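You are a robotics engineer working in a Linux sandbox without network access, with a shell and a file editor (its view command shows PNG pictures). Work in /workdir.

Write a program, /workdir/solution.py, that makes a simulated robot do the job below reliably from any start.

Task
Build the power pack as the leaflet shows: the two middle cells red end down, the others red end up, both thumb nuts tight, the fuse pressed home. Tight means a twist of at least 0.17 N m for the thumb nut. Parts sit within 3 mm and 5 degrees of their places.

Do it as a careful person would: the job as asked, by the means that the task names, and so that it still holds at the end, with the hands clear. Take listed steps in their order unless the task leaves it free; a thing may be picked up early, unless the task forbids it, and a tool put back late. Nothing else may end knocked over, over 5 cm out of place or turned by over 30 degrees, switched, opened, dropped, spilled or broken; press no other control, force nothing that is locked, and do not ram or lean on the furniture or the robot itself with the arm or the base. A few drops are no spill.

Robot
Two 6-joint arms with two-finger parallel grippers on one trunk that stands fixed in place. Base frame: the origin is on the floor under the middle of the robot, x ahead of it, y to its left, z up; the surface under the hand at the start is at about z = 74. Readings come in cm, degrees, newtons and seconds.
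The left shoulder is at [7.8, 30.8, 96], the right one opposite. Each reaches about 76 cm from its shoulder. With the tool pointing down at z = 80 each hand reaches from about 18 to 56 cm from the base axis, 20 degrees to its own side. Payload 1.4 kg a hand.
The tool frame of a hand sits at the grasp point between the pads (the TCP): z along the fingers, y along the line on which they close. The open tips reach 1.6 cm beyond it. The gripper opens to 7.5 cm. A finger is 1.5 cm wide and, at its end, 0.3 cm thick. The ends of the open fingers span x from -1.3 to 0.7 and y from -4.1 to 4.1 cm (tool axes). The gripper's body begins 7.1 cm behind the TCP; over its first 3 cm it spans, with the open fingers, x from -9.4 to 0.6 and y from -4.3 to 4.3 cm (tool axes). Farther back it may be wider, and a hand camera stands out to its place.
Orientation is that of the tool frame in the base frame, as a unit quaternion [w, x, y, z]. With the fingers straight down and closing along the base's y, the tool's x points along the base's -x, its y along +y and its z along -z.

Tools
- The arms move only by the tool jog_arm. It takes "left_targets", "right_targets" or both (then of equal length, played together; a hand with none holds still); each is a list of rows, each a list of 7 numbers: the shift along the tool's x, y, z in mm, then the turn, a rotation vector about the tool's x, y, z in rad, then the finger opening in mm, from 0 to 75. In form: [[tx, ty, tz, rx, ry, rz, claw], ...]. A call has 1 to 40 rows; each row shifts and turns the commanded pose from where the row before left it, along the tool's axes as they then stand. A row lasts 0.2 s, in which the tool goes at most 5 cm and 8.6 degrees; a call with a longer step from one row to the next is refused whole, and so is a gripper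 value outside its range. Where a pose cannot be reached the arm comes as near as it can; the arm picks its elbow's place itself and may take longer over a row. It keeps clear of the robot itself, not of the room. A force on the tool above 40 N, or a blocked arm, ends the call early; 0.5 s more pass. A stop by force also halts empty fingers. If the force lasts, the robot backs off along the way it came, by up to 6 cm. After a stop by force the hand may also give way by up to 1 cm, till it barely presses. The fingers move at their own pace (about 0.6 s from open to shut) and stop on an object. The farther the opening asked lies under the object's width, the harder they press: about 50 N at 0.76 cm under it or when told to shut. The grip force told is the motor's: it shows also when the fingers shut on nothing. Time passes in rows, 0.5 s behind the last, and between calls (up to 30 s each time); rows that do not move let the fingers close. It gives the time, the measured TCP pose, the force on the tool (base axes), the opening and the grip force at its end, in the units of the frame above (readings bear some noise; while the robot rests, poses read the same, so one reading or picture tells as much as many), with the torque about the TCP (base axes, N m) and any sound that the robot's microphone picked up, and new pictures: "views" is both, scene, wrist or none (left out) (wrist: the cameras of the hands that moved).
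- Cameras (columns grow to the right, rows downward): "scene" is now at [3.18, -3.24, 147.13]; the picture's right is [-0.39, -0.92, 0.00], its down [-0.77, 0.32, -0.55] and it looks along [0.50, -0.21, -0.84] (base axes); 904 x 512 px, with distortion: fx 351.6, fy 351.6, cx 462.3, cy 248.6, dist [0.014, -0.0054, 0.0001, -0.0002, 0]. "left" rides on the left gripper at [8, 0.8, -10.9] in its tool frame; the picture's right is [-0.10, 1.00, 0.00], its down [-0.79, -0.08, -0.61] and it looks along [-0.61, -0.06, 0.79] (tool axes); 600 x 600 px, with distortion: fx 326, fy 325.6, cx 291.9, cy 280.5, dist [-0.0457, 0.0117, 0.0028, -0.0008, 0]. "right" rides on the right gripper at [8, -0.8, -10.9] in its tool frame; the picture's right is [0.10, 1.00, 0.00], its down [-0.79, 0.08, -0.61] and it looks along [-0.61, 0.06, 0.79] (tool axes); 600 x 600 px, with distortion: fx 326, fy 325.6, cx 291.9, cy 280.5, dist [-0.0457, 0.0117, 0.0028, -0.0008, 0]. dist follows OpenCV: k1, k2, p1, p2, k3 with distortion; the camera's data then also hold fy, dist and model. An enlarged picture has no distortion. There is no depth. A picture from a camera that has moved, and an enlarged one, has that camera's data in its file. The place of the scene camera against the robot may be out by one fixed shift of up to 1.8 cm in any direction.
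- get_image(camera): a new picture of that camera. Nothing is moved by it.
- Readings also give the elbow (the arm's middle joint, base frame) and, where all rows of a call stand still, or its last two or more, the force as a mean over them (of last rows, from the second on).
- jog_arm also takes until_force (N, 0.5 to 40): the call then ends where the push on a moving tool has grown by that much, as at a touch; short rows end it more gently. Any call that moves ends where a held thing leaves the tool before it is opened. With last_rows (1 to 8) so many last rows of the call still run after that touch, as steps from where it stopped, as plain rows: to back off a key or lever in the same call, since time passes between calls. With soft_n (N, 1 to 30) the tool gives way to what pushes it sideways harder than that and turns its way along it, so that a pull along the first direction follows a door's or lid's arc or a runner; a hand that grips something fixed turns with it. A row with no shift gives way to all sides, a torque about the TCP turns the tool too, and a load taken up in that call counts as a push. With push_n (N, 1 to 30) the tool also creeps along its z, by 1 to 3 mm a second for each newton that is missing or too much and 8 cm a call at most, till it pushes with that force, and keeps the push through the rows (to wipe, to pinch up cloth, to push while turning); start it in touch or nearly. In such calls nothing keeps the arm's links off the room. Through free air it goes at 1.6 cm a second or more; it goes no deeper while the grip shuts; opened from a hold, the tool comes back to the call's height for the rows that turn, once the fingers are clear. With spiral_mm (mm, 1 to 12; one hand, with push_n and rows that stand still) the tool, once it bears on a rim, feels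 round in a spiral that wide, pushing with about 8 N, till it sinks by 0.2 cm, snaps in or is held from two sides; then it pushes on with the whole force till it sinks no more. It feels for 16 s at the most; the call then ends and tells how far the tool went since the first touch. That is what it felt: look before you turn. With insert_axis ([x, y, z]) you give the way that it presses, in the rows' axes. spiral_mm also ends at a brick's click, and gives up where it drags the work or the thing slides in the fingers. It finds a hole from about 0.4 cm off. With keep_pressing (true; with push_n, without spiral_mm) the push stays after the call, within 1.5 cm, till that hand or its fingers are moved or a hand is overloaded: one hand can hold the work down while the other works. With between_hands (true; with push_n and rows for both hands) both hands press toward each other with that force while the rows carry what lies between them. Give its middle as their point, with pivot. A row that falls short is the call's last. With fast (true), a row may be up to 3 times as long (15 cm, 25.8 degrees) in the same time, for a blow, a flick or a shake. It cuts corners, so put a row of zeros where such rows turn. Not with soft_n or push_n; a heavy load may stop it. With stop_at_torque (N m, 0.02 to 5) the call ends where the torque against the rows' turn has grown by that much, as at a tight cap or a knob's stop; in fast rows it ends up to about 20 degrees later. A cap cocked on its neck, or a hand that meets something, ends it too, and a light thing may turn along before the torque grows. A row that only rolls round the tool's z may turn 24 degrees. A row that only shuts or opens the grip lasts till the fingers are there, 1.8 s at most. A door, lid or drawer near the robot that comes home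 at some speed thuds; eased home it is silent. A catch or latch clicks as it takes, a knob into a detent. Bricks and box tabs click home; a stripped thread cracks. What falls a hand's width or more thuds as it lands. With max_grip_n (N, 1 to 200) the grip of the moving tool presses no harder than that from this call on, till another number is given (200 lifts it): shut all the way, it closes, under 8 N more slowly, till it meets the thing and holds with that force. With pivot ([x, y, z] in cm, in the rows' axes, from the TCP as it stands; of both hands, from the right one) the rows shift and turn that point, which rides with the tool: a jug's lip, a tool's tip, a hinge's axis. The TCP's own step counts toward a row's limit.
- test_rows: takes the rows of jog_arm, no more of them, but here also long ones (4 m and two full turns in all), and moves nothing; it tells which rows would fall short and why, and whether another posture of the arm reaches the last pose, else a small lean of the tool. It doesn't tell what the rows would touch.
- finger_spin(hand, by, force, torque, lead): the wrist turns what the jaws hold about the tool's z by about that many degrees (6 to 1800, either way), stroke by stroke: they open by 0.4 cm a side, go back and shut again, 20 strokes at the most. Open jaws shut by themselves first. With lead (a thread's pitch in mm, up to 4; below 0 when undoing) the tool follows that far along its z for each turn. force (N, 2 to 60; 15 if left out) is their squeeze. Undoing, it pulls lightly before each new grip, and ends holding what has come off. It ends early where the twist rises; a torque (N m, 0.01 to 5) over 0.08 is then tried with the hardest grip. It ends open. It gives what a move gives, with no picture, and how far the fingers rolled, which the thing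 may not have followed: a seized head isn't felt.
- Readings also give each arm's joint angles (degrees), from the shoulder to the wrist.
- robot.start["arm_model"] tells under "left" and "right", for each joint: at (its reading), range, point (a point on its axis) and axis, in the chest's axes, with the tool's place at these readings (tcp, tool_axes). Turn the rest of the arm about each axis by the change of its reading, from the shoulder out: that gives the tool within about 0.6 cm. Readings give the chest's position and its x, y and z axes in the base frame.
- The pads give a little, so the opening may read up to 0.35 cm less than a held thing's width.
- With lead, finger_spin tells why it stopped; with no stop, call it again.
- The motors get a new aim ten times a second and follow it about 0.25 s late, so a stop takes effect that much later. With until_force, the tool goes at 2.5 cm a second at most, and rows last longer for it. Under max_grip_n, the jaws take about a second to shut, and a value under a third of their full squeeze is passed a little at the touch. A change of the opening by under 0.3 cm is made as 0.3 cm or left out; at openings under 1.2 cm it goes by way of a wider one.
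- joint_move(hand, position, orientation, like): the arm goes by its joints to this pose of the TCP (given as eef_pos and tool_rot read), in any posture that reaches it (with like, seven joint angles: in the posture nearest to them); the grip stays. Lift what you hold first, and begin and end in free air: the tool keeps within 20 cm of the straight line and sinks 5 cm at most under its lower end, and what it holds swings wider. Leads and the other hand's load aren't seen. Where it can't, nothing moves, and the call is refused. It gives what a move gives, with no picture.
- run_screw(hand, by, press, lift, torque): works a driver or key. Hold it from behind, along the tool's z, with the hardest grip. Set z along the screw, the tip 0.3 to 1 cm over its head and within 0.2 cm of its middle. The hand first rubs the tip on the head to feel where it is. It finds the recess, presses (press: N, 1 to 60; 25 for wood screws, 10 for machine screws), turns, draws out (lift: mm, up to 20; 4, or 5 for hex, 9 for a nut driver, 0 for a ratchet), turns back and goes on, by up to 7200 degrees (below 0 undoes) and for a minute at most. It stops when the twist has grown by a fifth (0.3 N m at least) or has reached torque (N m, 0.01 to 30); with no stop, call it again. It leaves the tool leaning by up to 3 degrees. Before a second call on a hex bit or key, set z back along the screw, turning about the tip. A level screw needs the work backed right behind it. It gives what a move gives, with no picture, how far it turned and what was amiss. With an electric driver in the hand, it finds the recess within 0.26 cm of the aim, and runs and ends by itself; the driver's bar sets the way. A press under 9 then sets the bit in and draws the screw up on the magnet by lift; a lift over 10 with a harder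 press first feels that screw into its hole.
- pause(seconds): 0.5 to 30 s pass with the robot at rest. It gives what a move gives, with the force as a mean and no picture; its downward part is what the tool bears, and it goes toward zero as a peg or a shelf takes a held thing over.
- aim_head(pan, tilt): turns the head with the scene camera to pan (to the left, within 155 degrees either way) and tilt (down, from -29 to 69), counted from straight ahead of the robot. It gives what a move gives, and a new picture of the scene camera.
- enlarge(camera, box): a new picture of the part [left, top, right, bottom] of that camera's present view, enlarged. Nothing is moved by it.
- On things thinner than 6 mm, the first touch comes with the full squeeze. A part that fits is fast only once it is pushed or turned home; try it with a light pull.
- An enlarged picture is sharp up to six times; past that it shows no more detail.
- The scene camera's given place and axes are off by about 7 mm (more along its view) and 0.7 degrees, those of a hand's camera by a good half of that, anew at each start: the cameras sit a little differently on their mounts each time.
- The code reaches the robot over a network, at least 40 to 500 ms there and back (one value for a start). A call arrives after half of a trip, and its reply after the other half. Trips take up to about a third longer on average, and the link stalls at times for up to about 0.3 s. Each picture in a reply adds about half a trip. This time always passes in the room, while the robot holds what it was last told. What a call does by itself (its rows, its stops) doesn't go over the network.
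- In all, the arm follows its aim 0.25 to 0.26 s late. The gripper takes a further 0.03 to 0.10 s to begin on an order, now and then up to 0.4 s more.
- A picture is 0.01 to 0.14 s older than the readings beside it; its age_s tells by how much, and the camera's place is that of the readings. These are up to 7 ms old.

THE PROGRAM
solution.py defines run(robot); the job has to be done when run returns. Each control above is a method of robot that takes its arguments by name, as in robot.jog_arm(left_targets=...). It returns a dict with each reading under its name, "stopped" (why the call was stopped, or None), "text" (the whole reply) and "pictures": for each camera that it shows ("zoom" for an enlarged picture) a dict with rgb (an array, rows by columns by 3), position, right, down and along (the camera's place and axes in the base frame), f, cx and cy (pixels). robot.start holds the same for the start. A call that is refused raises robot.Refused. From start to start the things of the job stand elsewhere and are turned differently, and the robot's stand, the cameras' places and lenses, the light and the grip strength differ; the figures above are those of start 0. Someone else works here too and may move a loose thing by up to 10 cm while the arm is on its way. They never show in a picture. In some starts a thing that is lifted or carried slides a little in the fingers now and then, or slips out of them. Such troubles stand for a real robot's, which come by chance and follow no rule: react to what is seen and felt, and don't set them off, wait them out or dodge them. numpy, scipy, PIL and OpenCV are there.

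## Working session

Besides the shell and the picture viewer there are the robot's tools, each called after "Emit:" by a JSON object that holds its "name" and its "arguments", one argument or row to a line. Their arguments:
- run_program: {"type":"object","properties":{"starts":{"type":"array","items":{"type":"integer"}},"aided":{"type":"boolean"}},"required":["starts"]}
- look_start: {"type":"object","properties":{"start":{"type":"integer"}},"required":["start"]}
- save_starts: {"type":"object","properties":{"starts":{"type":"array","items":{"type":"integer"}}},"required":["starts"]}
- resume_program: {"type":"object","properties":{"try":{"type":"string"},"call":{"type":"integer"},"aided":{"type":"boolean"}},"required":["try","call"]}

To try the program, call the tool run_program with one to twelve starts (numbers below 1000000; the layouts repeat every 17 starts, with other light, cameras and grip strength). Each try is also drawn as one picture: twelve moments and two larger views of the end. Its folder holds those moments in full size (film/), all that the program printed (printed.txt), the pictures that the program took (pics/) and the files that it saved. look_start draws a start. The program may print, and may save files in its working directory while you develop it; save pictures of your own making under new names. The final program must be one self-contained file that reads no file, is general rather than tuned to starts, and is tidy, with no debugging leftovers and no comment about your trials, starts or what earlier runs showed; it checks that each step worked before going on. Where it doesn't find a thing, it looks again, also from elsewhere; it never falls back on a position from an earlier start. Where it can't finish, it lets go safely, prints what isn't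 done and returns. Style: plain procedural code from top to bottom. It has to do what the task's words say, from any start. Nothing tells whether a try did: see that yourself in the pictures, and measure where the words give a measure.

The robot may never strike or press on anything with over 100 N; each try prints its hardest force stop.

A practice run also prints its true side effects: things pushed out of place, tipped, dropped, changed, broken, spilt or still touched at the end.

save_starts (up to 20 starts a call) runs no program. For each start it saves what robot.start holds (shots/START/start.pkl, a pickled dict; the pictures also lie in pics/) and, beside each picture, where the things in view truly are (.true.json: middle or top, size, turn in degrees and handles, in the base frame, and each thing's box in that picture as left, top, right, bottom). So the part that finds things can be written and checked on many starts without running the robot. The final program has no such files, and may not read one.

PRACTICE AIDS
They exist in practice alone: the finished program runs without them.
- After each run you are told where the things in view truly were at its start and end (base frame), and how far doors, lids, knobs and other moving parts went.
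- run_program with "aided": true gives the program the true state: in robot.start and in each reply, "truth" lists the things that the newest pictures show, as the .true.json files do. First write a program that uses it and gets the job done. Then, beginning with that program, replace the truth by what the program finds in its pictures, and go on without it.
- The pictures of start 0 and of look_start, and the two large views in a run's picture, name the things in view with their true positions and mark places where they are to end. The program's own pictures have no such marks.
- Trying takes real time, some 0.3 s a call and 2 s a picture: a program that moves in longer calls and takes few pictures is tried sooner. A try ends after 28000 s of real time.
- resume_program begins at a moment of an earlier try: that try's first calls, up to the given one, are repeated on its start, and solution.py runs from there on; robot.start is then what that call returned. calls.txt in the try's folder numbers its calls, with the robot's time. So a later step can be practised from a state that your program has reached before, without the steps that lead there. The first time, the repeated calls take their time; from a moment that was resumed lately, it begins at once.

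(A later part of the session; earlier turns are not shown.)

```bash
cd /workdir/dev; ls; wc -l src/*.py; cat build.sh rs.sh
```

```text
a.png
an1.pkl
an1.py
an10.py
an10b.py
an11.py
an12.pkl
an12.py
an13.py
an14.py
an15.py
an16.py
an17.py
an18.py
an19.py
an2.pkl
an2.py
an20.py
an21.py
an22.py
an23.py
an24.py
an25.py
an26.py
an27.py
an28.pkl
an28.py
an29.py
an3.py
an30.pkl
an30.py
an31.py
an32.py
an33.py
an34.py
an35.py
an36.py
an37.py
an38.py
an39.py
an4.py
an5.py
an6.py
an7.py
an8.py
an9.py
b.png
benches.pkl
build.sh
c.png
dims.py
dr.sh
dry.py
dry_drop.py
e1.py
e2.py
e3.py
ed.py
exp
layouts.py
lg.sh
lib.py
meas.py
mk_benches.py
mont.py
rs.sh
show.py
slides.py
src
src_0900
src_1045
src_1215
st.sh
t1.py
t_flip.py
t_odd.py
t_ring.py
t_seek.py
t_seek2.py
t_seek3.py
t_seek4.py
t_side.py
t_sk.py
t_tr.py
    66 src/a_math.py
   274 src/b_vision.py
    85 src/c_models.py
    70 src/d_kin.py
   227 src/e_arm.py
   143 src/f_calib.py
   402 src/g_scene.py
   342 src/h_plan.py
   241 src/i_hand.py
   233 src/j_build.py
   114 src/k_nut.py
   130 src/l_base.py
   178 src/m_run.py
  2505 total
#!/bin/bash
cd /workdir/dev
cat src/*.py ${1:+exp/common.py exp/$1.py} > /workdir/solution.py
python3 -m py_compile /workdir/solution.py && wc -l /workdir/solution.py
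#!/bin/bash
# rs.sh RUN checkpoint [RUN checkpoint ...] : builds for resume ; rs.sh alone: builds for a whole run
cd /workdir/dev; L=""
while [ -n "$1" ]; do L="$L'/workdir/runs/$1/$2.pkl',"; echo -n "$1 "; grep "SAVED $2 " ../runs/$1/log.txt; shift; shift; done
sed -i "1s#.*#FROM=[$L]#" exp/full.py
./build.sh full
```

```bash
cd /workdir/dev; cat src/j_build.py
```

```text
# ----------------------------------------------------------------------------- the leaflet's steps
# For each part: its seat on the base, how far above that it first touches, how high it is brought in,
# and for a close fit, how far from its middle that fit lies. A nut's seat is where its thread begins to bite.

def make_step(name, kind, at, entry, rise, span=None, R=None):
    return dict(name=name, kind=kind, seat=pose(R, at), entry=entry, rise=rise, span=span)


STEPS = [make_step("middle cell %d" % (k + 1), "cell", (*at, 7.75), 1.35, 7.5, R=OVERTURNED) for k, at in enumerate(SOCKETS[:2])]
STEPS += [make_step("outer cell %d" % (k + 1), "cell", (*at, 1.25), 1.35, 7.5) for k, at in enumerate(SOCKETS[2:])]
STEPS += [make_step("spacer frame", "frame", (0, 0, 6.22), 3.65, 5.2, POST),
          make_step("wide cap", "wide cap", (-COLUMN / 2, 0, 7.1), 0.65, 3.8, 3),
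          make_step("narrow cap", "narrow cap", (COLUMN, 0, 7.1), 0.65, 3.8, 3),
          make_step("board", "board", (0, 0, 7.05), 2.85, 4.4, POST)]
STEPS += [make_step("thumb nut %d" % (k + 1), "nut", (*at, 9.25), 0.62, 2.9, 0.1) for k, at in enumerate(POSTS)]
STEPS += [make_step("fuse", "fuse", (0, 0, 8.85), 1.07, 3.4, 1.3)]
SHIFTS = [(0, 0)] * 2 + [r * rz(turn)[:2, 0] for r in (0.08, 0.15) for turn in (0, 180, 90, 270, 45, 225)]


def loose(bench, kind):
    return [thing for thing in standing(bench) if thing["kind"] == kind and "seat" not in thing]


def holder(bench):
    """The arm that holds something, or None."""
    return next((arm for arm in bench["arms"] if arm["held"]), None)


def strays(bench):
    """The loose parts that lie on the base or lean over it."""
    back, size = inv(bench["base"]["pose"]), BASE[0]["corners"].max(0)[:2] - 0.3
    return [part for part in standing(bench, pack(bench))
            if part.get("askew") and (abs(body_at(part["kind"], back @ part["pose"])["points"][:, :2]) < size).all(1).any()]


def take(bench, parts, job, shunned=()):
    """Picks up the handiest of these parts, a fallen one first. One that is hemmed in is drawn into the open, or its neighbour is taken."""
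    picks = [(best_pick(part["kind"], part["pose"], obstacles(bench, [part]), job if job["kind"] == part["kind"] else None), part)
             for part in parts]
    plan, part = min(picks, key=lambda pick: pick[0]["total"] - 20 * pick[1].get("fallen", 0) if pick[0] else np.inf)
    kind, cost = part["kind"], plan["cost"] if plan else np.inf
    bearable = {"nut": 4, "board": 4, "cell": np.inf if part["pose"][2, 2] ** 2 > 0.5 else 99}.get(kind, 2.3)
    easing = cost > bearable and plan_drag(bench, part, cost - 1.2)
    if easing:
        drag(bench, part, *easing)
    elif plan:
        pick_up(bench, part, plan)
    else:
        neighbours = [thing for thing in standing(bench, [*parts, *shunned, *pack(bench)]) if thing["kind"] in PARTS
                      and gap(body_at(kind, part["pose"]), [body_at(thing["kind"], thing["pose"])], 6) < 5]
        need(neighbours, "no %s can be picked up" % kind)
        bench["reserved"] |= cv2.dilate(footprint(corners_of(shape_of(part), part["pose"])), np.ones((25, 25)))
        take(bench, neighbours, job, [*parts, *shunned])


def fetch(bench, step):
    """Gets a part for a step into a grip from which it can be seated. Gives the arm and its seating."""
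    kind = step["kind"]
    if not holder(bench) and not loose(bench, kind):
        hunt(bench, [kind])
    job = make_job(bench, kind, bench["base"]["pose"] @ step["seat"], step["rise"], strays(bench))
    need(job["seatings"], "no hand can reach the place of the %s" % step["name"])
    for _ in range(10):
        arm = holder(bench)
        wanted = arm and arm["held"]["kind"] == kind and not strays(bench)
        way = wanted and onward(job, arm["hand"], arm["grip"])
        if way and "meeting" in way:
            hand_over(bench, arm, way["meeting"])
        elif way:
            return arm, way
        elif arm:
            put_down(bench, arm, job if wanted else None)
        else:
            need(strays(bench) or loose(bench, kind), "no %s is to be found" % kind)
            take(bench, strays(bench) or loose(bench, kind), job)
    raise Trouble("the %s does not get into a grip that fits its place" % kind)


def height_over(bench, arm, seat):
    return (inv(bench["base"]["pose"]) @ tool(arm) @ arm["hold"])[2, 3] - seat[2, 3]


def over(bench, arm, seat, height, shift=(0, 0)):
    """The tool's pose that has the held part at this height over its seat."""
    return bench["base"]["pose"] @ pose(p=(*shift, height)) @ seat @ inv(arm["hold"])


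def sight(bench, arm, reach=0.0):
    """Measures the held part and the pack in one picture."""
    picture = close_look(bench, arm, [arm["held"], bench["base"]], 0.5 + reach)
    check_hold(bench, arm, picture)
    see_pack(bench, picture, reach)


def bring(bench, arm, step, seating):
    """Brings the held part over its seat, looking past it at the pack on the way. Gives the seat that suits the grip."""
    seat = min(likenesses(step["kind"], step["seat"], 5),
               key=lambda A: np.linalg.norm(difference(bench["base"]["pose"] @ A, seating["part"])[3:]))
    aside = 8 if step["kind"] in ("frame", "wide cap", "board") else 0
    views = [over(bench, arm, seat, step["rise"]) @ pose(p=(0, y, 0)) for y in (-aside, aside)]
    travel(bench, arm, max(views, key=lambda T: room(arm["hand"], T) - 0.01 * T[0, 3]))
    sight(bench, arm, 2.0)
    need(gap(hand_at(over(bench, arm, seat, 0), arm["width"] + 0.4), obstacles(bench)) > -0.1,
         "the %s has slid too far in the fingers" % step["kind"])
    glide(arm, over(bench, arm, seat, step["rise"]))
    return seat


def enter(bench, arm, step, seat, shift):
    """Lines the held part up just over where it first touches, and lowers it a little. Tells whether it went in."""
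    entry = step["entry"]
    if step["span"]:
        hover(arm, over(bench, arm, seat, entry, shift), 0.6)
        for tries in range(7):
            sight(bench, arm)
            goal = over(bench, arm, seat, entry, shift) @ arm["hold"]
            if not trim(arm, goal, step["span"], 0.055 + 0.008 * tries):
                break
        dip(arm, goal, 0.8)
    else:
        glide(arm, over(bench, arm, seat, entry + 0.5, shift))
        sight(bench, arm)
        glide(arm, over(bench, arm, seat, entry - 0.7, shift), 3, free=False)
    return height_over(bench, arm, seat) < entry - 0.27


def sink(bench, arm, seat):
    """Lowers a part that has gone in, stage by stage. Tells whether it got down to its seat."""
    start = height_over(bench, arm, seat)
    for height in np.linspace(start, -0.25, max(int(start / 1.1), 0) + 2)[1:]:
        glide(arm, over(bench, arm, seat, height), 3, free=False)
        if height_over(bench, arm, seat) > height + 0.55:
            return False
    return True


def push_home(bench, arm, seat):
    """Pushes the fuse in, ever harder once its blades have found the slot. Tells whether they have."""
    goal = inverse(arm["hand"], lifted(tool(arm), -height_over(bench, arm, seat)))
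    for force in (2, 10, 18, 27):
        drive(arm, between(arm["q"], goal, 4), free=False, press=force)
        if height_over(bench, arm, seat) > 0.85:
            break
    drive(arm, [arm["q"]], free=False)
    return height_over(bench, arm, seat) < 0.85


def tamp(bench, arm, part, T, force):
    """Presses with the shut fingertips on the middle of a part that sits too high, at T."""
    corners = corners_of(shape_of(part), T)
    tips = tips_on(tool(arm)[:3, :3], np.r_[T[:2, 3], corners[:, 2].max()])
    opening = arm["claw"]
    set_fingers(arm, 0)
    glide(arm, lifted(tips, 1.2))
    for share in (0, 0.35, 0.7, 1):
        drive(arm, between(arm["q"], inverse(arm["hand"], lifted(tips, -0.4)), 4), free=False, press=share * force)
    drive(arm, [arm["q"]], free=False)
    lift(arm, 3.0)
    set_fingers(arm, opening)


def seat_error(bench, arm, part):
    """How far a part on the pack lies from its seat: along the base's axes in cm, and its tilt in degrees."""
    picture = close_look(bench, arm, [bench["base"], part], 1.0)
    see_pack(bench, picture, 1.0)
    T, score = track(picture, shape_of(part), part["pose"], (0,), 0.8, company(bench, [part]), (0.5, 0.5, 0.5, 3, 3, 5), slack=0.15)
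    if score < 0.4:
        forget(bench, part)
        raise Trouble("the %s is not seen in its place" % part["kind"])
    if part["kind"] == "board":
        T = true_side(picture, "board", T, company(bench, [part]))
    tilt = np.degrees(np.linalg.norm(difference(part["pose"], T)[3:6 if KINDS[part["kind"]]["period"] else 5]))
    return (inv(bench["base"]["pose"]) @ T)[:3, 3] - part["seat"][:3, 3], tilt, T


def place_part(bench, step):
    """Fetches a step's part, puts it in its place and lets go."""
    arm, seating = fetch(bench, step)
    part, seat = arm["held"], bring(bench, arm, step, seating)
    arm["snap_heard"] = False
    for shift in SHIFTS:
        entered = enter(bench, arm, step, seat, shift)
        if push_home(bench, arm, seat) if step["kind"] == "fuse" else entered and sink(bench, arm, seat):
            break
        lift(arm, max(step["entry"] + 0.6 - height_over(bench, arm, seat), 0.8), speed=4)
    else:
        raise Trouble("the %s does not go into its place" % step["name"])
    part.update(seat=seat, step=step["name"])
    set_base(bench, bench["base"]["pose"])
    release(arm, UP, 4.0, 1.0)
    return arm


def part_of(bench, step):
    """The part that has been put in the place of a step, or None."""
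    return next((thing for thing in mounted(bench) if thing["step"] == step["name"]), None)


def note_fallen_in(bench, step):
    """Takes a part that has fallen right into the place of a step for the part of that step."""
    for part, seat in itertools.product(loose(bench, step["kind"]), likenesses(step["kind"], step["seat"], 5)):
        off = difference(bench["base"]["pose"] @ seat, part["pose"])
        if part.get("fallen") and (abs(off) < (0.6, 0.6, 1.2, 0.15, 0.15, 0.1)).all() and not part_of(bench, step):
            part.update(seat=seat, step=step["name"], fallen=False, pose=bench["base"]["pose"] @ seat)


def stand_over(bench, step):
    """Brings a hand over the part that is in the place of a step. Gives the arm."""
    part = part_of(bench, step)
    seatings = make_job(bench, step["kind"], part["pose"], min(step["rise"], 4.0), [part])["seatings"]
    need(seatings, "no hand can reach the place of the %s" % step["name"])
    arm = bench["arms"][seatings[0]["hand"] == "left"]
    arm.update(claw=seatings[0]["grip"]["width"] + 1.0, snap_heard=False)
    travel(bench, arm, lifted(seatings[0]["tool"], min(step["rise"], 4.0)))
    return arm


def seat_part(bench, step):
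    """Puts a step's part in its place unless it is there, and looks whether it sits right."""
    note_fallen_in(bench, step)
    arm = stand_over(bench, step) if part_of(bench, step) else place_part(bench, step)
    part = part_of(bench, step)
    shift, tilt, T = seat_error(bench, arm, part)
    slack, is_fuse = 0.55 if step["kind"] == "cell" else 0.3, step["kind"] == "fuse"
    if (shift[2] > slack or is_fuse and not arm["snap_heard"]) and np.hypot(*shift[:2]) < slack and step["kind"] != "nut":
        tamp(bench, arm, part, T, 27 if is_fuse else 5)
        shift, tilt, T = seat_error(bench, arm, part)
    if np.hypot(*shift[:2]) > slack + 0.05 or shift[2] > slack + 0.1 or tilt > 6:
        del part["seat"]
        part.update(pose=T, askew=True)
        raise Trouble("the %s does not sit right" % step["name"])
```

```bash
cd /workdir/dev; cat src/g_scene.py
```

```text
# ----------------------------------------------------------------------------- the view from the head

BENCH = np.array([(x, y, TABLE) for x in (16, 45, 74) for y in (-58, 36)] + [(72, 0, TABLE + 30)])


def overview(robot):
    """One sharp picture of the bench, pieced together from enlargements of the head's view."""
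    wide = robot.aim_head(pan=-8, tilt=52)["pictures"]["scene"]
    height, width = wide["rgb"].shape[:2]
    uv = project(wide, move_points(inv(camera_frame(wide)), BENCH))
    low, high = np.maximum(uv.min(0), 0), np.minimum(uv.max(0), (width, height))
    zoom, tile = 3, (high - low) / 2
    f, centre = zoom * wide["f"], zoom * (np.array([wide["cx"], wide["cy"]]) - low)
    size = tuple((zoom * (high - low)).astype(int).tolist())
    total, weight = np.zeros(size[::-1] + (3,), np.float32), np.full(size[::-1] + (1,), 1e-6, np.float32)
    for corner in itertools.product((0, 1), repeat=2):
        box = np.r_[low + tile * corner - 6, low + tile * corner + tile + 6].clip(0, (width, height) * 2)
        piece = robot.enlarge(camera="scene", box=box.astype(int).tolist())["pictures"]["zoom"]
        k = f / piece["f"]
        M = np.array([(k, 0, centre[0] - k * piece["cx"]), (0, k, centre[1] - k * piece["cy"])])
        layers = cv2.warpAffine(np.dstack([piece["rgb"], np.ones(piece["rgb"].shape[:2])]).astype(np.float32), M, size)
        total, weight = total + layers[..., :3], weight + layers[..., 3:]
    return dict(wide, rgb=total / weight, f=f, cx=centre[0], cy=centre[1])


# ----------------------------------------------------------------------------- finding things
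# A thing is a dict with its kind and its pose. For each kind: its shape, the turn about z after which it is the
# same again, and the ways it may lie on the table, each with the solid whose colour gives it away.

def lying(solid, R=None, height=0.0):
    return dict(solid=solid, pose=pose(R, (0, 0, height)))


KINDS = {
    "base": dict(shape=BASE, period=360, ways=[lying(BASE[2])]),
    "leaflet": dict(shape=LEAFLET, period=360, ways=[]),
    "rest": dict(shape=REST, period=360, ways=[lying(REST[0])]),
    "holder": dict(shape=HOLDER, period=180, ways=[lying(HOLDER[1])]),
    "frame": dict(shape=FRAME, period=180, ways=[lying(FRAME[1])]),
    "board": dict(shape=BOARD, period=360, ways=[lying(BOARD[0], rx(roll), 0.5) for roll in (0, -30, 30)]),
    "wide cap": dict(shape=WIDE, period=180, ways=[lying(WIDE[0])]),
    "narrow cap": dict(shape=NARROW, period=180, ways=[lying(NARROW[0])]),
    "fuse": dict(shape=FUSE, period=180, ways=[lying(FUSE[0], rx(90), 0.45)]),
    "cell": dict(shape=CELL, period=0, ways=[lying(CELL[1], height=0.2), lying(CELL[0], ry(90), 0.92)]),
    "nut": dict(shape=NUT, period=0, ways=[lying(NUT[0]), lying(NUT[0], rx(35), 0.35), lying(NUT[0], rz(45) @ rx(35), 0.35)]),
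}
COUNTS = {"board": 1, "rest": 1, "wide cap": 1, "narrow cap": 1, "cell": 6, "holder": 1, "frame": 1, "fuse": 1, "nut": 2}
FIXTURES = ["rest", "holder"]
PARTS = [kind for kind in COUNTS if kind not in FIXTURES]
SUPPORT = {"cell": "holder", "holder": "cell", "board": "rest", "rest": "board"}
MAP_CORNER, MAP_SIZE, MAP_SCALE = np.array([14.0, -64.0]), (272, 432), 4


def shape_of(thing):
    return KINDS[thing["kind"]]["shape"]


def middle_of(thing):
    corners = corners_of(shape_of(thing), thing["pose"])
    return (corners.min(0) + corners.max(0)) / 2


def plan_view(picture, height):
    """The picture as a map of the level plane at this height over the table."""
    x, y = np.meshgrid(*(np.arange(n) / MAP_SCALE + c for n, c in zip(MAP_SIZE, MAP_CORNER)))
    uv = project(picture, move_points(inv(picture["frame"]), np.dstack([x, y, np.full(x.shape, TABLE + height)])))
    return sample(picture["image"], uv) * in_picture(picture, uv)[..., None]


def footprint(corners, mask=None):
    """Marks on a map the ground below these corners."""
    mask = np.zeros(MAP_SIZE[::-1], np.uint8) if mask is None else mask
    outline = cv2.convexHull(((corners[:, :2] - MAP_CORNER) * MAP_SCALE).round().astype(np.int32))
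    return cv2.fillConvexPoly(mask, outline, 1)


def lightness(view):
    light = view.mean(2)
    return light / (np.median(light[light > 0]) if light.any() else 1.0)


def bare_ground(picture):
    """A map of where the picture shows an even grey, as of the bare table."""
    view = plan_view(picture, 0)
    light = cv2.GaussianBlur(lightness(view), (0, 0), 0.8)
    slope = np.hypot(*np.gradient(np.log(light + 0.1)))
    return ((likeness(view)[..., COLOURS.index("grey")] > 0.9) & (light > 0.6) & (slope < 0.035)).astype(np.uint8)


def largest_patch(mask):
    _, labels, stats, _ = cv2.connectedComponentsWithStats(cv2.morphologyEx(mask, cv2.MORPH_OPEN, np.ones((7, 7))))
    return (labels == 1 + stats[1:, cv2.CC_STAT_AREA].argmax()).astype(np.uint8)


def table_top(picture):
    """A map of the ground behind the table's front edge."""
    patch = largest_patch(bare_ground(picture))
    return np.maximum.accumulate(np.broadcast_to(patch.max(0), patch.shape), axis=1)


def image_on_table(picture, thing):
    """The places on the table that lie behind a thing's corners, as the camera sees them."""
    eye = picture["frame"][:3, 3]
    rays = corners_of([s for s in shape_of(thing) if s["colour"] != "none"], thing["pose"]) - eye
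    return eye + rays * (TABLE - eye[2]) / rays[:, 2:]


def colour_peaks(picture, way, ground, count):
    """The poses on this ground at which a patch of colour best fills the outline of a way's solid."""
    solid = way["solid"]
    corners, colour = move_points(way["pose"], solid["corners"]), solid["colour"]
    centre = corners.mean(0)
    view = plan_view(picture, (centre[2] + corners[:, 2].max()) / 2)
    amount, light = likeness(view)[..., COLOURS.index(colour)] * ground, lightness(view)
    known = np.ones_like(light)
    if colour == "black":
        amount *= np.clip((0.6 - light) / 0.1, 0, 1) * (light > 0)
    if colour == "white":
        known = (amount * (light > 0.45)).astype(np.float32)
        amount = np.log(light + 0.01) / 0.3

    def mean_under(kernel):
        share = cv2.filter2D(known, -1, kernel / kernel.sum())
        return cv2.filter2D((amount * known).astype(np.float32), -1, kernel / kernel.sum()) / np.maximum(share, 0.01), share

    half, yaws, answers = int((solid["radius"] + 1.2) * MAP_SCALE), range(0, 180, 10), []
    for yaw in yaws:
        outline = (((corners - centre) @ rz(yaw).T)[:, :2] * MAP_SCALE + half).round().astype(np.int32)
        inside = cv2.fillConvexPoly(np.zeros((2 * half + 1,) * 2, np.float32), cv2.convexHull(outline), 1)
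        around = cv2.dilate(inside, np.ones((9, 9)))
        for x, y, r in solid["holes"] if colour == "white" else ():
            cv2.circle(inside, (rz(yaw)[:2, :2] @ (x, y) * MAP_SCALE + half).round().astype(int).tolist(), int(r * MAP_SCALE), 0, -1)
        (within, seen), (beyond, seen_around) = mean_under(inside), mean_under(around - inside)
        answers.append((within - beyond) * seen * seen_around)
    best, turn = np.max(answers, 0), np.argmax(answers, 0)
    rows, columns = np.nonzero((best == cv2.dilate(best, np.ones((7, 7)))) & (best > 0.12) & (ground > 0))
    return [(np.r_[MAP_CORNER + np.array([columns[k], rows[k]]) / MAP_SCALE, TABLE], yaws[turn[rows[k], columns[k]]],
             pose(p=-centre * (1, 1, 0)) @ way["pose"]) for k in np.argsort(-best[rows, columns])[:count]]


def in_sight(picture, T, radius, things):
    """The solids, in the camera's frame, that are seen in about the same direction as a ball at T."""
    view = inv(picture["frame"])
    centre = (view @ T)[:3, 3]
    solids = []
    for s in [s for thing in things for s in placed(shape_of(thing), view @ thing["pose"])]:
        middle = move_points(s["frame"], s["middle"])
        apart = np.linalg.norm(unit(middle) - unit(centre))
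        if apart < s["radius"] / np.linalg.norm(middle) + radius / np.linalg.norm(centre):
            solids.append(s)
    return solids + placed(ROBOT_PLATE, view) + picture.get("own", [])


def fit(picture, shape, T, about, spread, others, reaches=(0.6, 0.25)):
    """Refines a pose in the robot's frame, which may be off by spread along and about the axes of the frame about."""
    local, expected = inv(about) @ T, inv(picture["frame"]) @ about
    A = expected
    for reach in reaches:
        A, score, count = refine(picture, placed(shape, local), A, expected, spread, others, reach)
    return rigid(picture["frame"] @ A @ local), score * min(1.0, count / 25)


def track(picture, shape, T, turns, reach, things, spread, axes=np.eye(3), slack=0.25):
    """Finds a shape near pose T, shifted within the xy plane of the axes and turned about their z.

    Gives its pose and its score."""
    view, corners = inv(picture["frame"]), corners_of(shape, np.eye(4))
    middle = (corners.min(0) + corners.max(0)) / 2
    about = pose(axes, move_points(T, middle))
    others = in_sight(picture, about, np.linalg.norm(corners - middle, axis=1).max() + reach, things)
    starts = [view @ about @ pose(rz(turn)) @ inv(about) @ T for turn in turns]
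    best = (T, 0.0)
    for _, A in search(picture, shape, starts, grid(reach, slack) @ (view[:3, :3] @ axes).T, others, slack, 4):
        A = picture["frame"] @ A
        found = fit(picture, shape, A, pose(axes, move_points(A, middle)), spread, others, (2.5 * slack, 0.25))
        best = max(best, found, key=lambda f: f[1])
        if best[1] > 0.85:
            break
    return best


def leeway(kind):
    """How far the height and tilt of a part on the table may differ from what is expected."""
    return {"board": (1, 1, 0.6, 8, 8, 8), "cell": (1, 1, 0.2, 0.7, 0.7, 8)}.get(kind, (1, 1, 0.1, 0.7, 0.7, 8))


def spot(picture, kind, things, table, count=1, spread=None, least=0.58):
    """Looks on the table for up to count more things of a kind, apart from those known. Gives their poses."""
    taken = np.zeros(MAP_SIZE[::-1], np.uint8)
    for thing in things:
        if thing["kind"] != SUPPORT.get(kind) and thing["pose"][2, 3] < TABLE + 4:
            footprint(corners_of(shape_of(thing), thing["pose"]), taken)
    found = []
    for way in KINDS[kind]["ways"]:
        if sum(score > 0.8 for _, score in found) >= count:
            break
        turns = [turn + more for turn in (0, 90, 180, 270) for more in (-14, -7, 0, 7, 14)]
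        if way["pose"][2, 2] ** 2 > 0.99:
            turns = [turn for turn in turns if turn < KINDS[kind]["period"] - 20] or [0]
        for place, yaw, T in colour_peaks(picture, way, table * (1 - taken), count + 5):
            if sum(score > 0.8 for _, score in found) >= count:
                break
            reach, slack = (4.5, 0.4) if way["solid"]["radius"] > 5 else (1.2, 0.25)
            found.append(track(picture, KINDS[kind]["shape"], pose(rz(yaw), place) @ T, turns, reach, things,
                               spread or leeway(kind), slack=slack))
            found.sort(key=lambda f: -f[1])
            places = [middle_of(dict(kind=kind, pose=T)) for T, _ in found]
            found = [f for k, f in enumerate(found) if all(np.linalg.norm(places[k] - p) > 1.6 for p in places[:k])]
    return [T for T, score in found if score > least and is_vacant(kind, T, things)][:count]


def is_vacant(kind, T, things):
    """Whether no known thing fills the place where a thing of a kind is seen."""
    middle = middle_of(dict(kind=kind, pose=T))[None]
    return all(outside(body_at(thing["kind"], thing["pose"]), middle) > 0 for thing in things if thing["kind"] != SUPPORT.get(kind))


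def level(T):
    """A pose that stands flat on the table below T."""
    return pose(rz(np.degrees(np.arctan2(T[1, 0], T[0, 0]))), (T[0, 3], T[1, 3], TABLE))


def chart_bench(bench, picture):
    """Finds the leaflet, the table top and all things on it, and notes where the table is bare."""
    things, table = bench["things"], table_top(picture)
    T, score = track(picture, LEAFLET, pose(p=things[0]["pose"][:3, 3] + (12, 0, 0)), range(-12, 13, 4), 22, things,
                     (2, 2, 0.1, 0.5, 0.5, 4), slack=0.7)
    if score > 0.5:
        things.append(dict(kind="leaflet", pose=T))
        table *= 1 - cv2.dilate(footprint(image_on_table(picture, things[-1])), np.ones((3, 3)))
    bench["table"] = table
    find_missing(bench, picture, COUNTS)
    bare = bare_ground(picture)
    for thing in things:
        shade = np.r_[image_on_table(picture, thing), corners_of(shape_of(thing), thing["pose"])]
        bare |= cv2.dilate(footprint(shade), np.ones((17, 17))) * (thing["kind"] != "leaflet")
    bench["bare"] = largest_patch(cv2.medianBlur(bare, 7) * table)


def lack(bench, kind):
    """How many things of a kind are not known."""
    return COUNTS[kind] - sum(thing["kind"] == kind for thing in bench["things"])


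def find_missing(bench, picture, kinds):
    """Looks in a picture for the things of these kinds that are not known yet, as they would lie on the table."""
    for kind in kinds:
        if lack(bench, kind):
            found = spot(picture, kind, bench["things"], bench["table"], lack(bench, kind))
            bench["things"] += [dict(kind=kind, pose=T) for T in found]


# ----------------------------------------------------------------------------- finding what has fallen
# A part that has slipped out of the fingers may lie in any attitude, and on top of other things.

def bright_solids(kind):
    shape = KINDS[kind]["shape"]
    return [s for s in shape if s["colour"] in HUES] or shape


def sketch_of(picture, kind, things):
    """A coarse copy of a picture. For each pixel it has the likeness to the colours, the ray, the distance to the known things,
    and how odd it is: 1 where it shows a colour of a part though no known thing has that there, nil where one has, else below nil."""
    zoom, view = 5 * (picture["frame"][2, 3] - TABLE) / picture["f"], inv(picture["frame"])
    image = cv2.resize(picture["image"], None, fx=zoom, fy=zoom, interpolation=cv2.INTER_AREA)
    sketch = dict(frame=picture["frame"], looks=likeness(image), f=zoom * picture["f"],
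                  cx=zoom * (picture["cx"] + 0.5) - 0.5, cy=zoom * (picture["cy"] + 0.5) - 0.5)
    sketch["rays"] = rays_of(sketch, np.indices(image.shape[:2]).transpose(1, 2, 0)[..., ::-1])
    solids = [dict(s, colour="print" if thing["kind"] == "leaflet" else s["colour"])
              for thing in things for s in placed(shape_of(thing), view @ thing["pose"])] + picture["own"]
    sketch["depth"], which = cast(solids, sketch["rays"])

    def expected(*colours):
        return np.array([s["colour"] in colours for s in solids] + ["table" in colours], np.uint8)[which].reshape(image.shape[:2])

    sketch["odd"] = np.full(image.shape[:2], -0.6, np.float32)
    for colour in {"orange" if s["colour"] == "copper" else s["colour"] for s in bright_solids(kind)} - {"none"}:
        shown = sketch["looks"][..., COLOURS.index(colour)] > 0.5
        if colour == "white":
            ground = np.float32(shown * expected("table") * (lightness(image) > 0.6) + 1e-3)
            contrast = image.mean(2) * cv2.blur(ground, (45, 45)) / cv2.blur(ground * image.mean(2), (45, 45))
            shown &= contrast > np.where(cv2.erode(expected(*HUES, "black"), np.ones((3, 3))), 0.8, 1.09)
        foreign = 1 - cv2.dilate(expected(colour, "print", *AKIN.get(colour, ())), np.ones((3, 3)))
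        sketch["odd"][shown] = np.maximum(sketch["odd"], foreign)[shown]
    return dict(sketch, patches=cv2.connectedComponents((sketch["odd"] > 0).astype(np.uint8))[1].ravel())


def rays_of(picture, uv):
    return unit(np.c_[(np.reshape(uv, (-1, 2)) - (picture["cx"], picture["cy"])) / picture["f"], np.ones(np.size(uv) // 2)])


def on_ray(picture, uv, height):
    """The place at this height that a picture shows at a pixel."""
    eye, ray = picture["frame"][:3, 3], picture["frame"][:3, :3] @ rays_of(picture, uv)[0]
    return eye + ray * (height - eye[2]) / min(ray[2], -1e-3)


def odd_places(picture, kind, things, table):
    """Where the odd patches of a part's colours would lie if they were low over the table, the largest first."""
    sketch = sketch_of(picture, kind, things)
    patches = cv2.morphologyEx((sketch["odd"] > 0).astype(np.uint8), cv2.MORPH_OPEN, np.ones((3, 3)))
    _, _, stats, centres = cv2.connectedComponentsWithStats(cv2.dilate(patches, np.ones((5, 5))))
    places = [on_ray(sketch, centres[k], TABLE + 2) for k in 1 + np.argsort(-stats[1:, cv2.CC_STAT_AREA])]
    return [p for p in places if on_map(table, p) and np.linalg.norm(p - picture["frame"][:3, 3]) < 50]


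def attitudes(kind):
    """Rotations that cover all the ways in which a part can be turned."""
    period = KINDS[kind]["period"]
    apart = 22.5 if period else 11.25
    tilts = [rz(side) @ rx(tilt) @ rz(-side) for tilt in np.arange(0, 181, apart)
             for side in np.linspace(0, 360, max(round(360 * np.sin(np.radians(tilt)) / apart), 1), endpoint=False)]
    return [R @ rz(turn) for R in tilts for turn in range(0, period or 1, 15)]


def likely_poses(sketch, kind, place):
    """The poses of a part, in about the direction of a place, whose outlines best take in the odd colours."""
    view, corners = inv(sketch["frame"]), corners_of(bright_solids(kind), np.eye(4))
    middle, pixel = corners.mean(0), project(sketch, move_points(view, place))
    reach = int(2.5 * np.ptp(corners, axis=0).max()) + 4
    odd = cv2.copyMakeBorder(sketch["odd"], *[100] * 4, cv2.BORDER_CONSTANT, value=-0.1)
    poses = []
    for clearance in (0, 1.2, 2.6, 5, 7.1, 8.4):
        options = []
        for R in attitudes(kind):
            height = TABLE + clearance - ((corners - middle) @ R[2]).min()
            T = pose(R, on_ray(sketch, pixel, height) - R @ middle)
            outline = cv2.convexHull(project(sketch, move_points(view @ T, corners)).round().astype(np.int32) + 100)
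            left, top, width, depth = cv2.boundingRect(outline)
            window = odd[max(top - reach, 0):top + depth + reach, max(left - reach, 0):left + width + reach]
            if window.shape == (depth + 2 * reach, width + 2 * reach):
                inside = cv2.fillConvexPoly(np.zeros((depth, width), np.float32), outline - np.int32((left, top)), 1)
                _, best, _, at = cv2.minMaxLoc(cv2.matchTemplate(window, inside, cv2.TM_CCORR))
                options.append((best, pose(R, on_ray(sketch, pixel + np.subtract(at, reach), height) - R @ middle)))
        poses += [T for _, T in sorted(options, key=lambda option: -option[0])[:60]]
    return poses


def agreement(sketch, kind, T):
    """How well a part at T, as far as the known things leave it in sight, accounts for the colours there; from 0 to 1."""
    own, odd = placed(KINDS[kind]["shape"], inv(sketch["frame"]) @ T), sketch["odd"].ravel()
    near, which = cast(own, sketch["rays"])
    seen = near < sketch["depth"] + 0.3
    colours = np.array([COLOURS.index(s["colour"]) for s in own])[which[seen]]
    match = sketch["looks"].reshape(len(odd), -1)[seen, colours] * np.interp(odd[seen], (-0.6, 0, 1), (0.5, 0.7, 1))
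    match[colours == COLOURS.index("none")] = 0.5
    patch = np.isin(sketch["patches"], sketch["patches"][(which >= 0) & (odd > 0)])
    return match.sum() / max((seen | patch).sum(), 0.35 * (which >= 0).sum(), 1)


def climb(sketch, kind, T):
    """Shifts and turns a part from T, in ever smaller steps, for as long as it agrees better with a sketch."""
    best, middle = agreement(sketch, kind, T), pose(p=middle_of(dict(kind=kind, pose=np.eye(4))))
    for size in (1, 1, 0.6, 0.6, 0.3):
        for step in size * np.diag([0.5, 0.5, 0.5, 0.14, 0.14, 0.14]):
            for A in (nudge(T @ middle, way * step) @ inv(middle) for way in (1, -1)):
                best, T = max((best, T), (agreement(sketch, kind, A), A), key=lambda option: option[0])
    return T


def fit_freely(picture, kind, T, others):
    return fit(picture, KINDS[kind]["shape"], T, pose(p=middle_of(dict(kind=kind, pose=T))), (1, 1, 1.5, 12, 12, 12), others, (0.8, 0.4, 0.2))


def twins(kind, T):
    """The other poses in which a part has much the same outline as at T."""
    middle = pose(p=corners_of(bright_solids(kind)[:1 + (kind == "cell")], np.eye(4)).mean(0))
    return [T @ middle @ pose(R) @ inv(middle) for R in (rx(180), ry(180), rz(180))[:3 if KINDS[kind]["period"] == 360 else 1]]


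def true_side(picture, kind, T, things):
    """A part's pose T, or a twin of it that a picture bears out better. The frame's holes are chamfered on its underside."""
    if kind == "frame":
        top, bottom = sorted([T] + twins(kind, T), key=lambda A: A[:3, 2] @ (A - picture["frame"])[:3, 3])
        rings = np.array([[(*point, 0.8) for at in SOCKETS for point in outline_disc(r, at)] for r in (1.06, 1.3)])
        near, far = sample(picture["image"], project(picture, move_points(inv(picture["frame"]) @ top, rings))).sum(-1) + 1
        return bottom if np.median(near / far) < 0.94 else top
    sketch, others, merits = sketch_of(picture, kind, things), in_sight(picture, T, 10, things), []
    fits = [fit_freely(picture, kind, A, others) for A in [T] + twins(kind, T)]
    for A, score in fits:
        detail = len(contour(KINDS[kind]["shape"], inv(picture["frame"]) @ A, others)[0])
        merits.append(score * agreement(sketch, kind, A) * detail ** 0.3)
    return fits[np.argmax(merits)][0] if max(merits) > 1.1 * merits[0] else T


def seek(picture, kind, things, place, guesses=()):
    """Finds a part in about the direction of a place, however it lies, but rather near some guesses. Gives its pose and its score."""
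    sketch, starts, found = sketch_of(picture, kind, things), [], [(0.0, None, 0.0)]
    others, around = in_sight(picture, pose(p=place), 10, things), [body_at(thing["kind"], thing["pose"]) for thing in things]
    for T in sorted(likely_poses(sketch, kind, place), key=lambda T: -agreement(sketch, kind, T)):
        if len(starts) < 14 and all((abs(difference(A, T)) > (1.5, 1.5, 1.5, 0.3, 0.3, 0.3)).any() for A in starts):
            starts.append(T)
    for favour, T in [(1.2, T) for T in guesses] + [(1.0, climb(sketch, kind, T)) for T in starts]:
        T, score = fit_freely(picture, kind, T, others)
        body, score = body_at(kind, T), score * min(agreement(sketch, kind, T) + 0.3, 1)
        if -1 < body["low"][2] - TABLE and min(body["low"][2] - TABLE, gap(body, around)) < 1 and is_vacant(
                kind, T, [thing for thing in things if thing["kind"] == kind]):
            found.append((score * (favour if score > 0.68 else 1), T, score))
    _, T, score = max(found, key=lambda option: option[0])
    return true_side(picture, kind, T, things) if score > 0.6 else T, score
```

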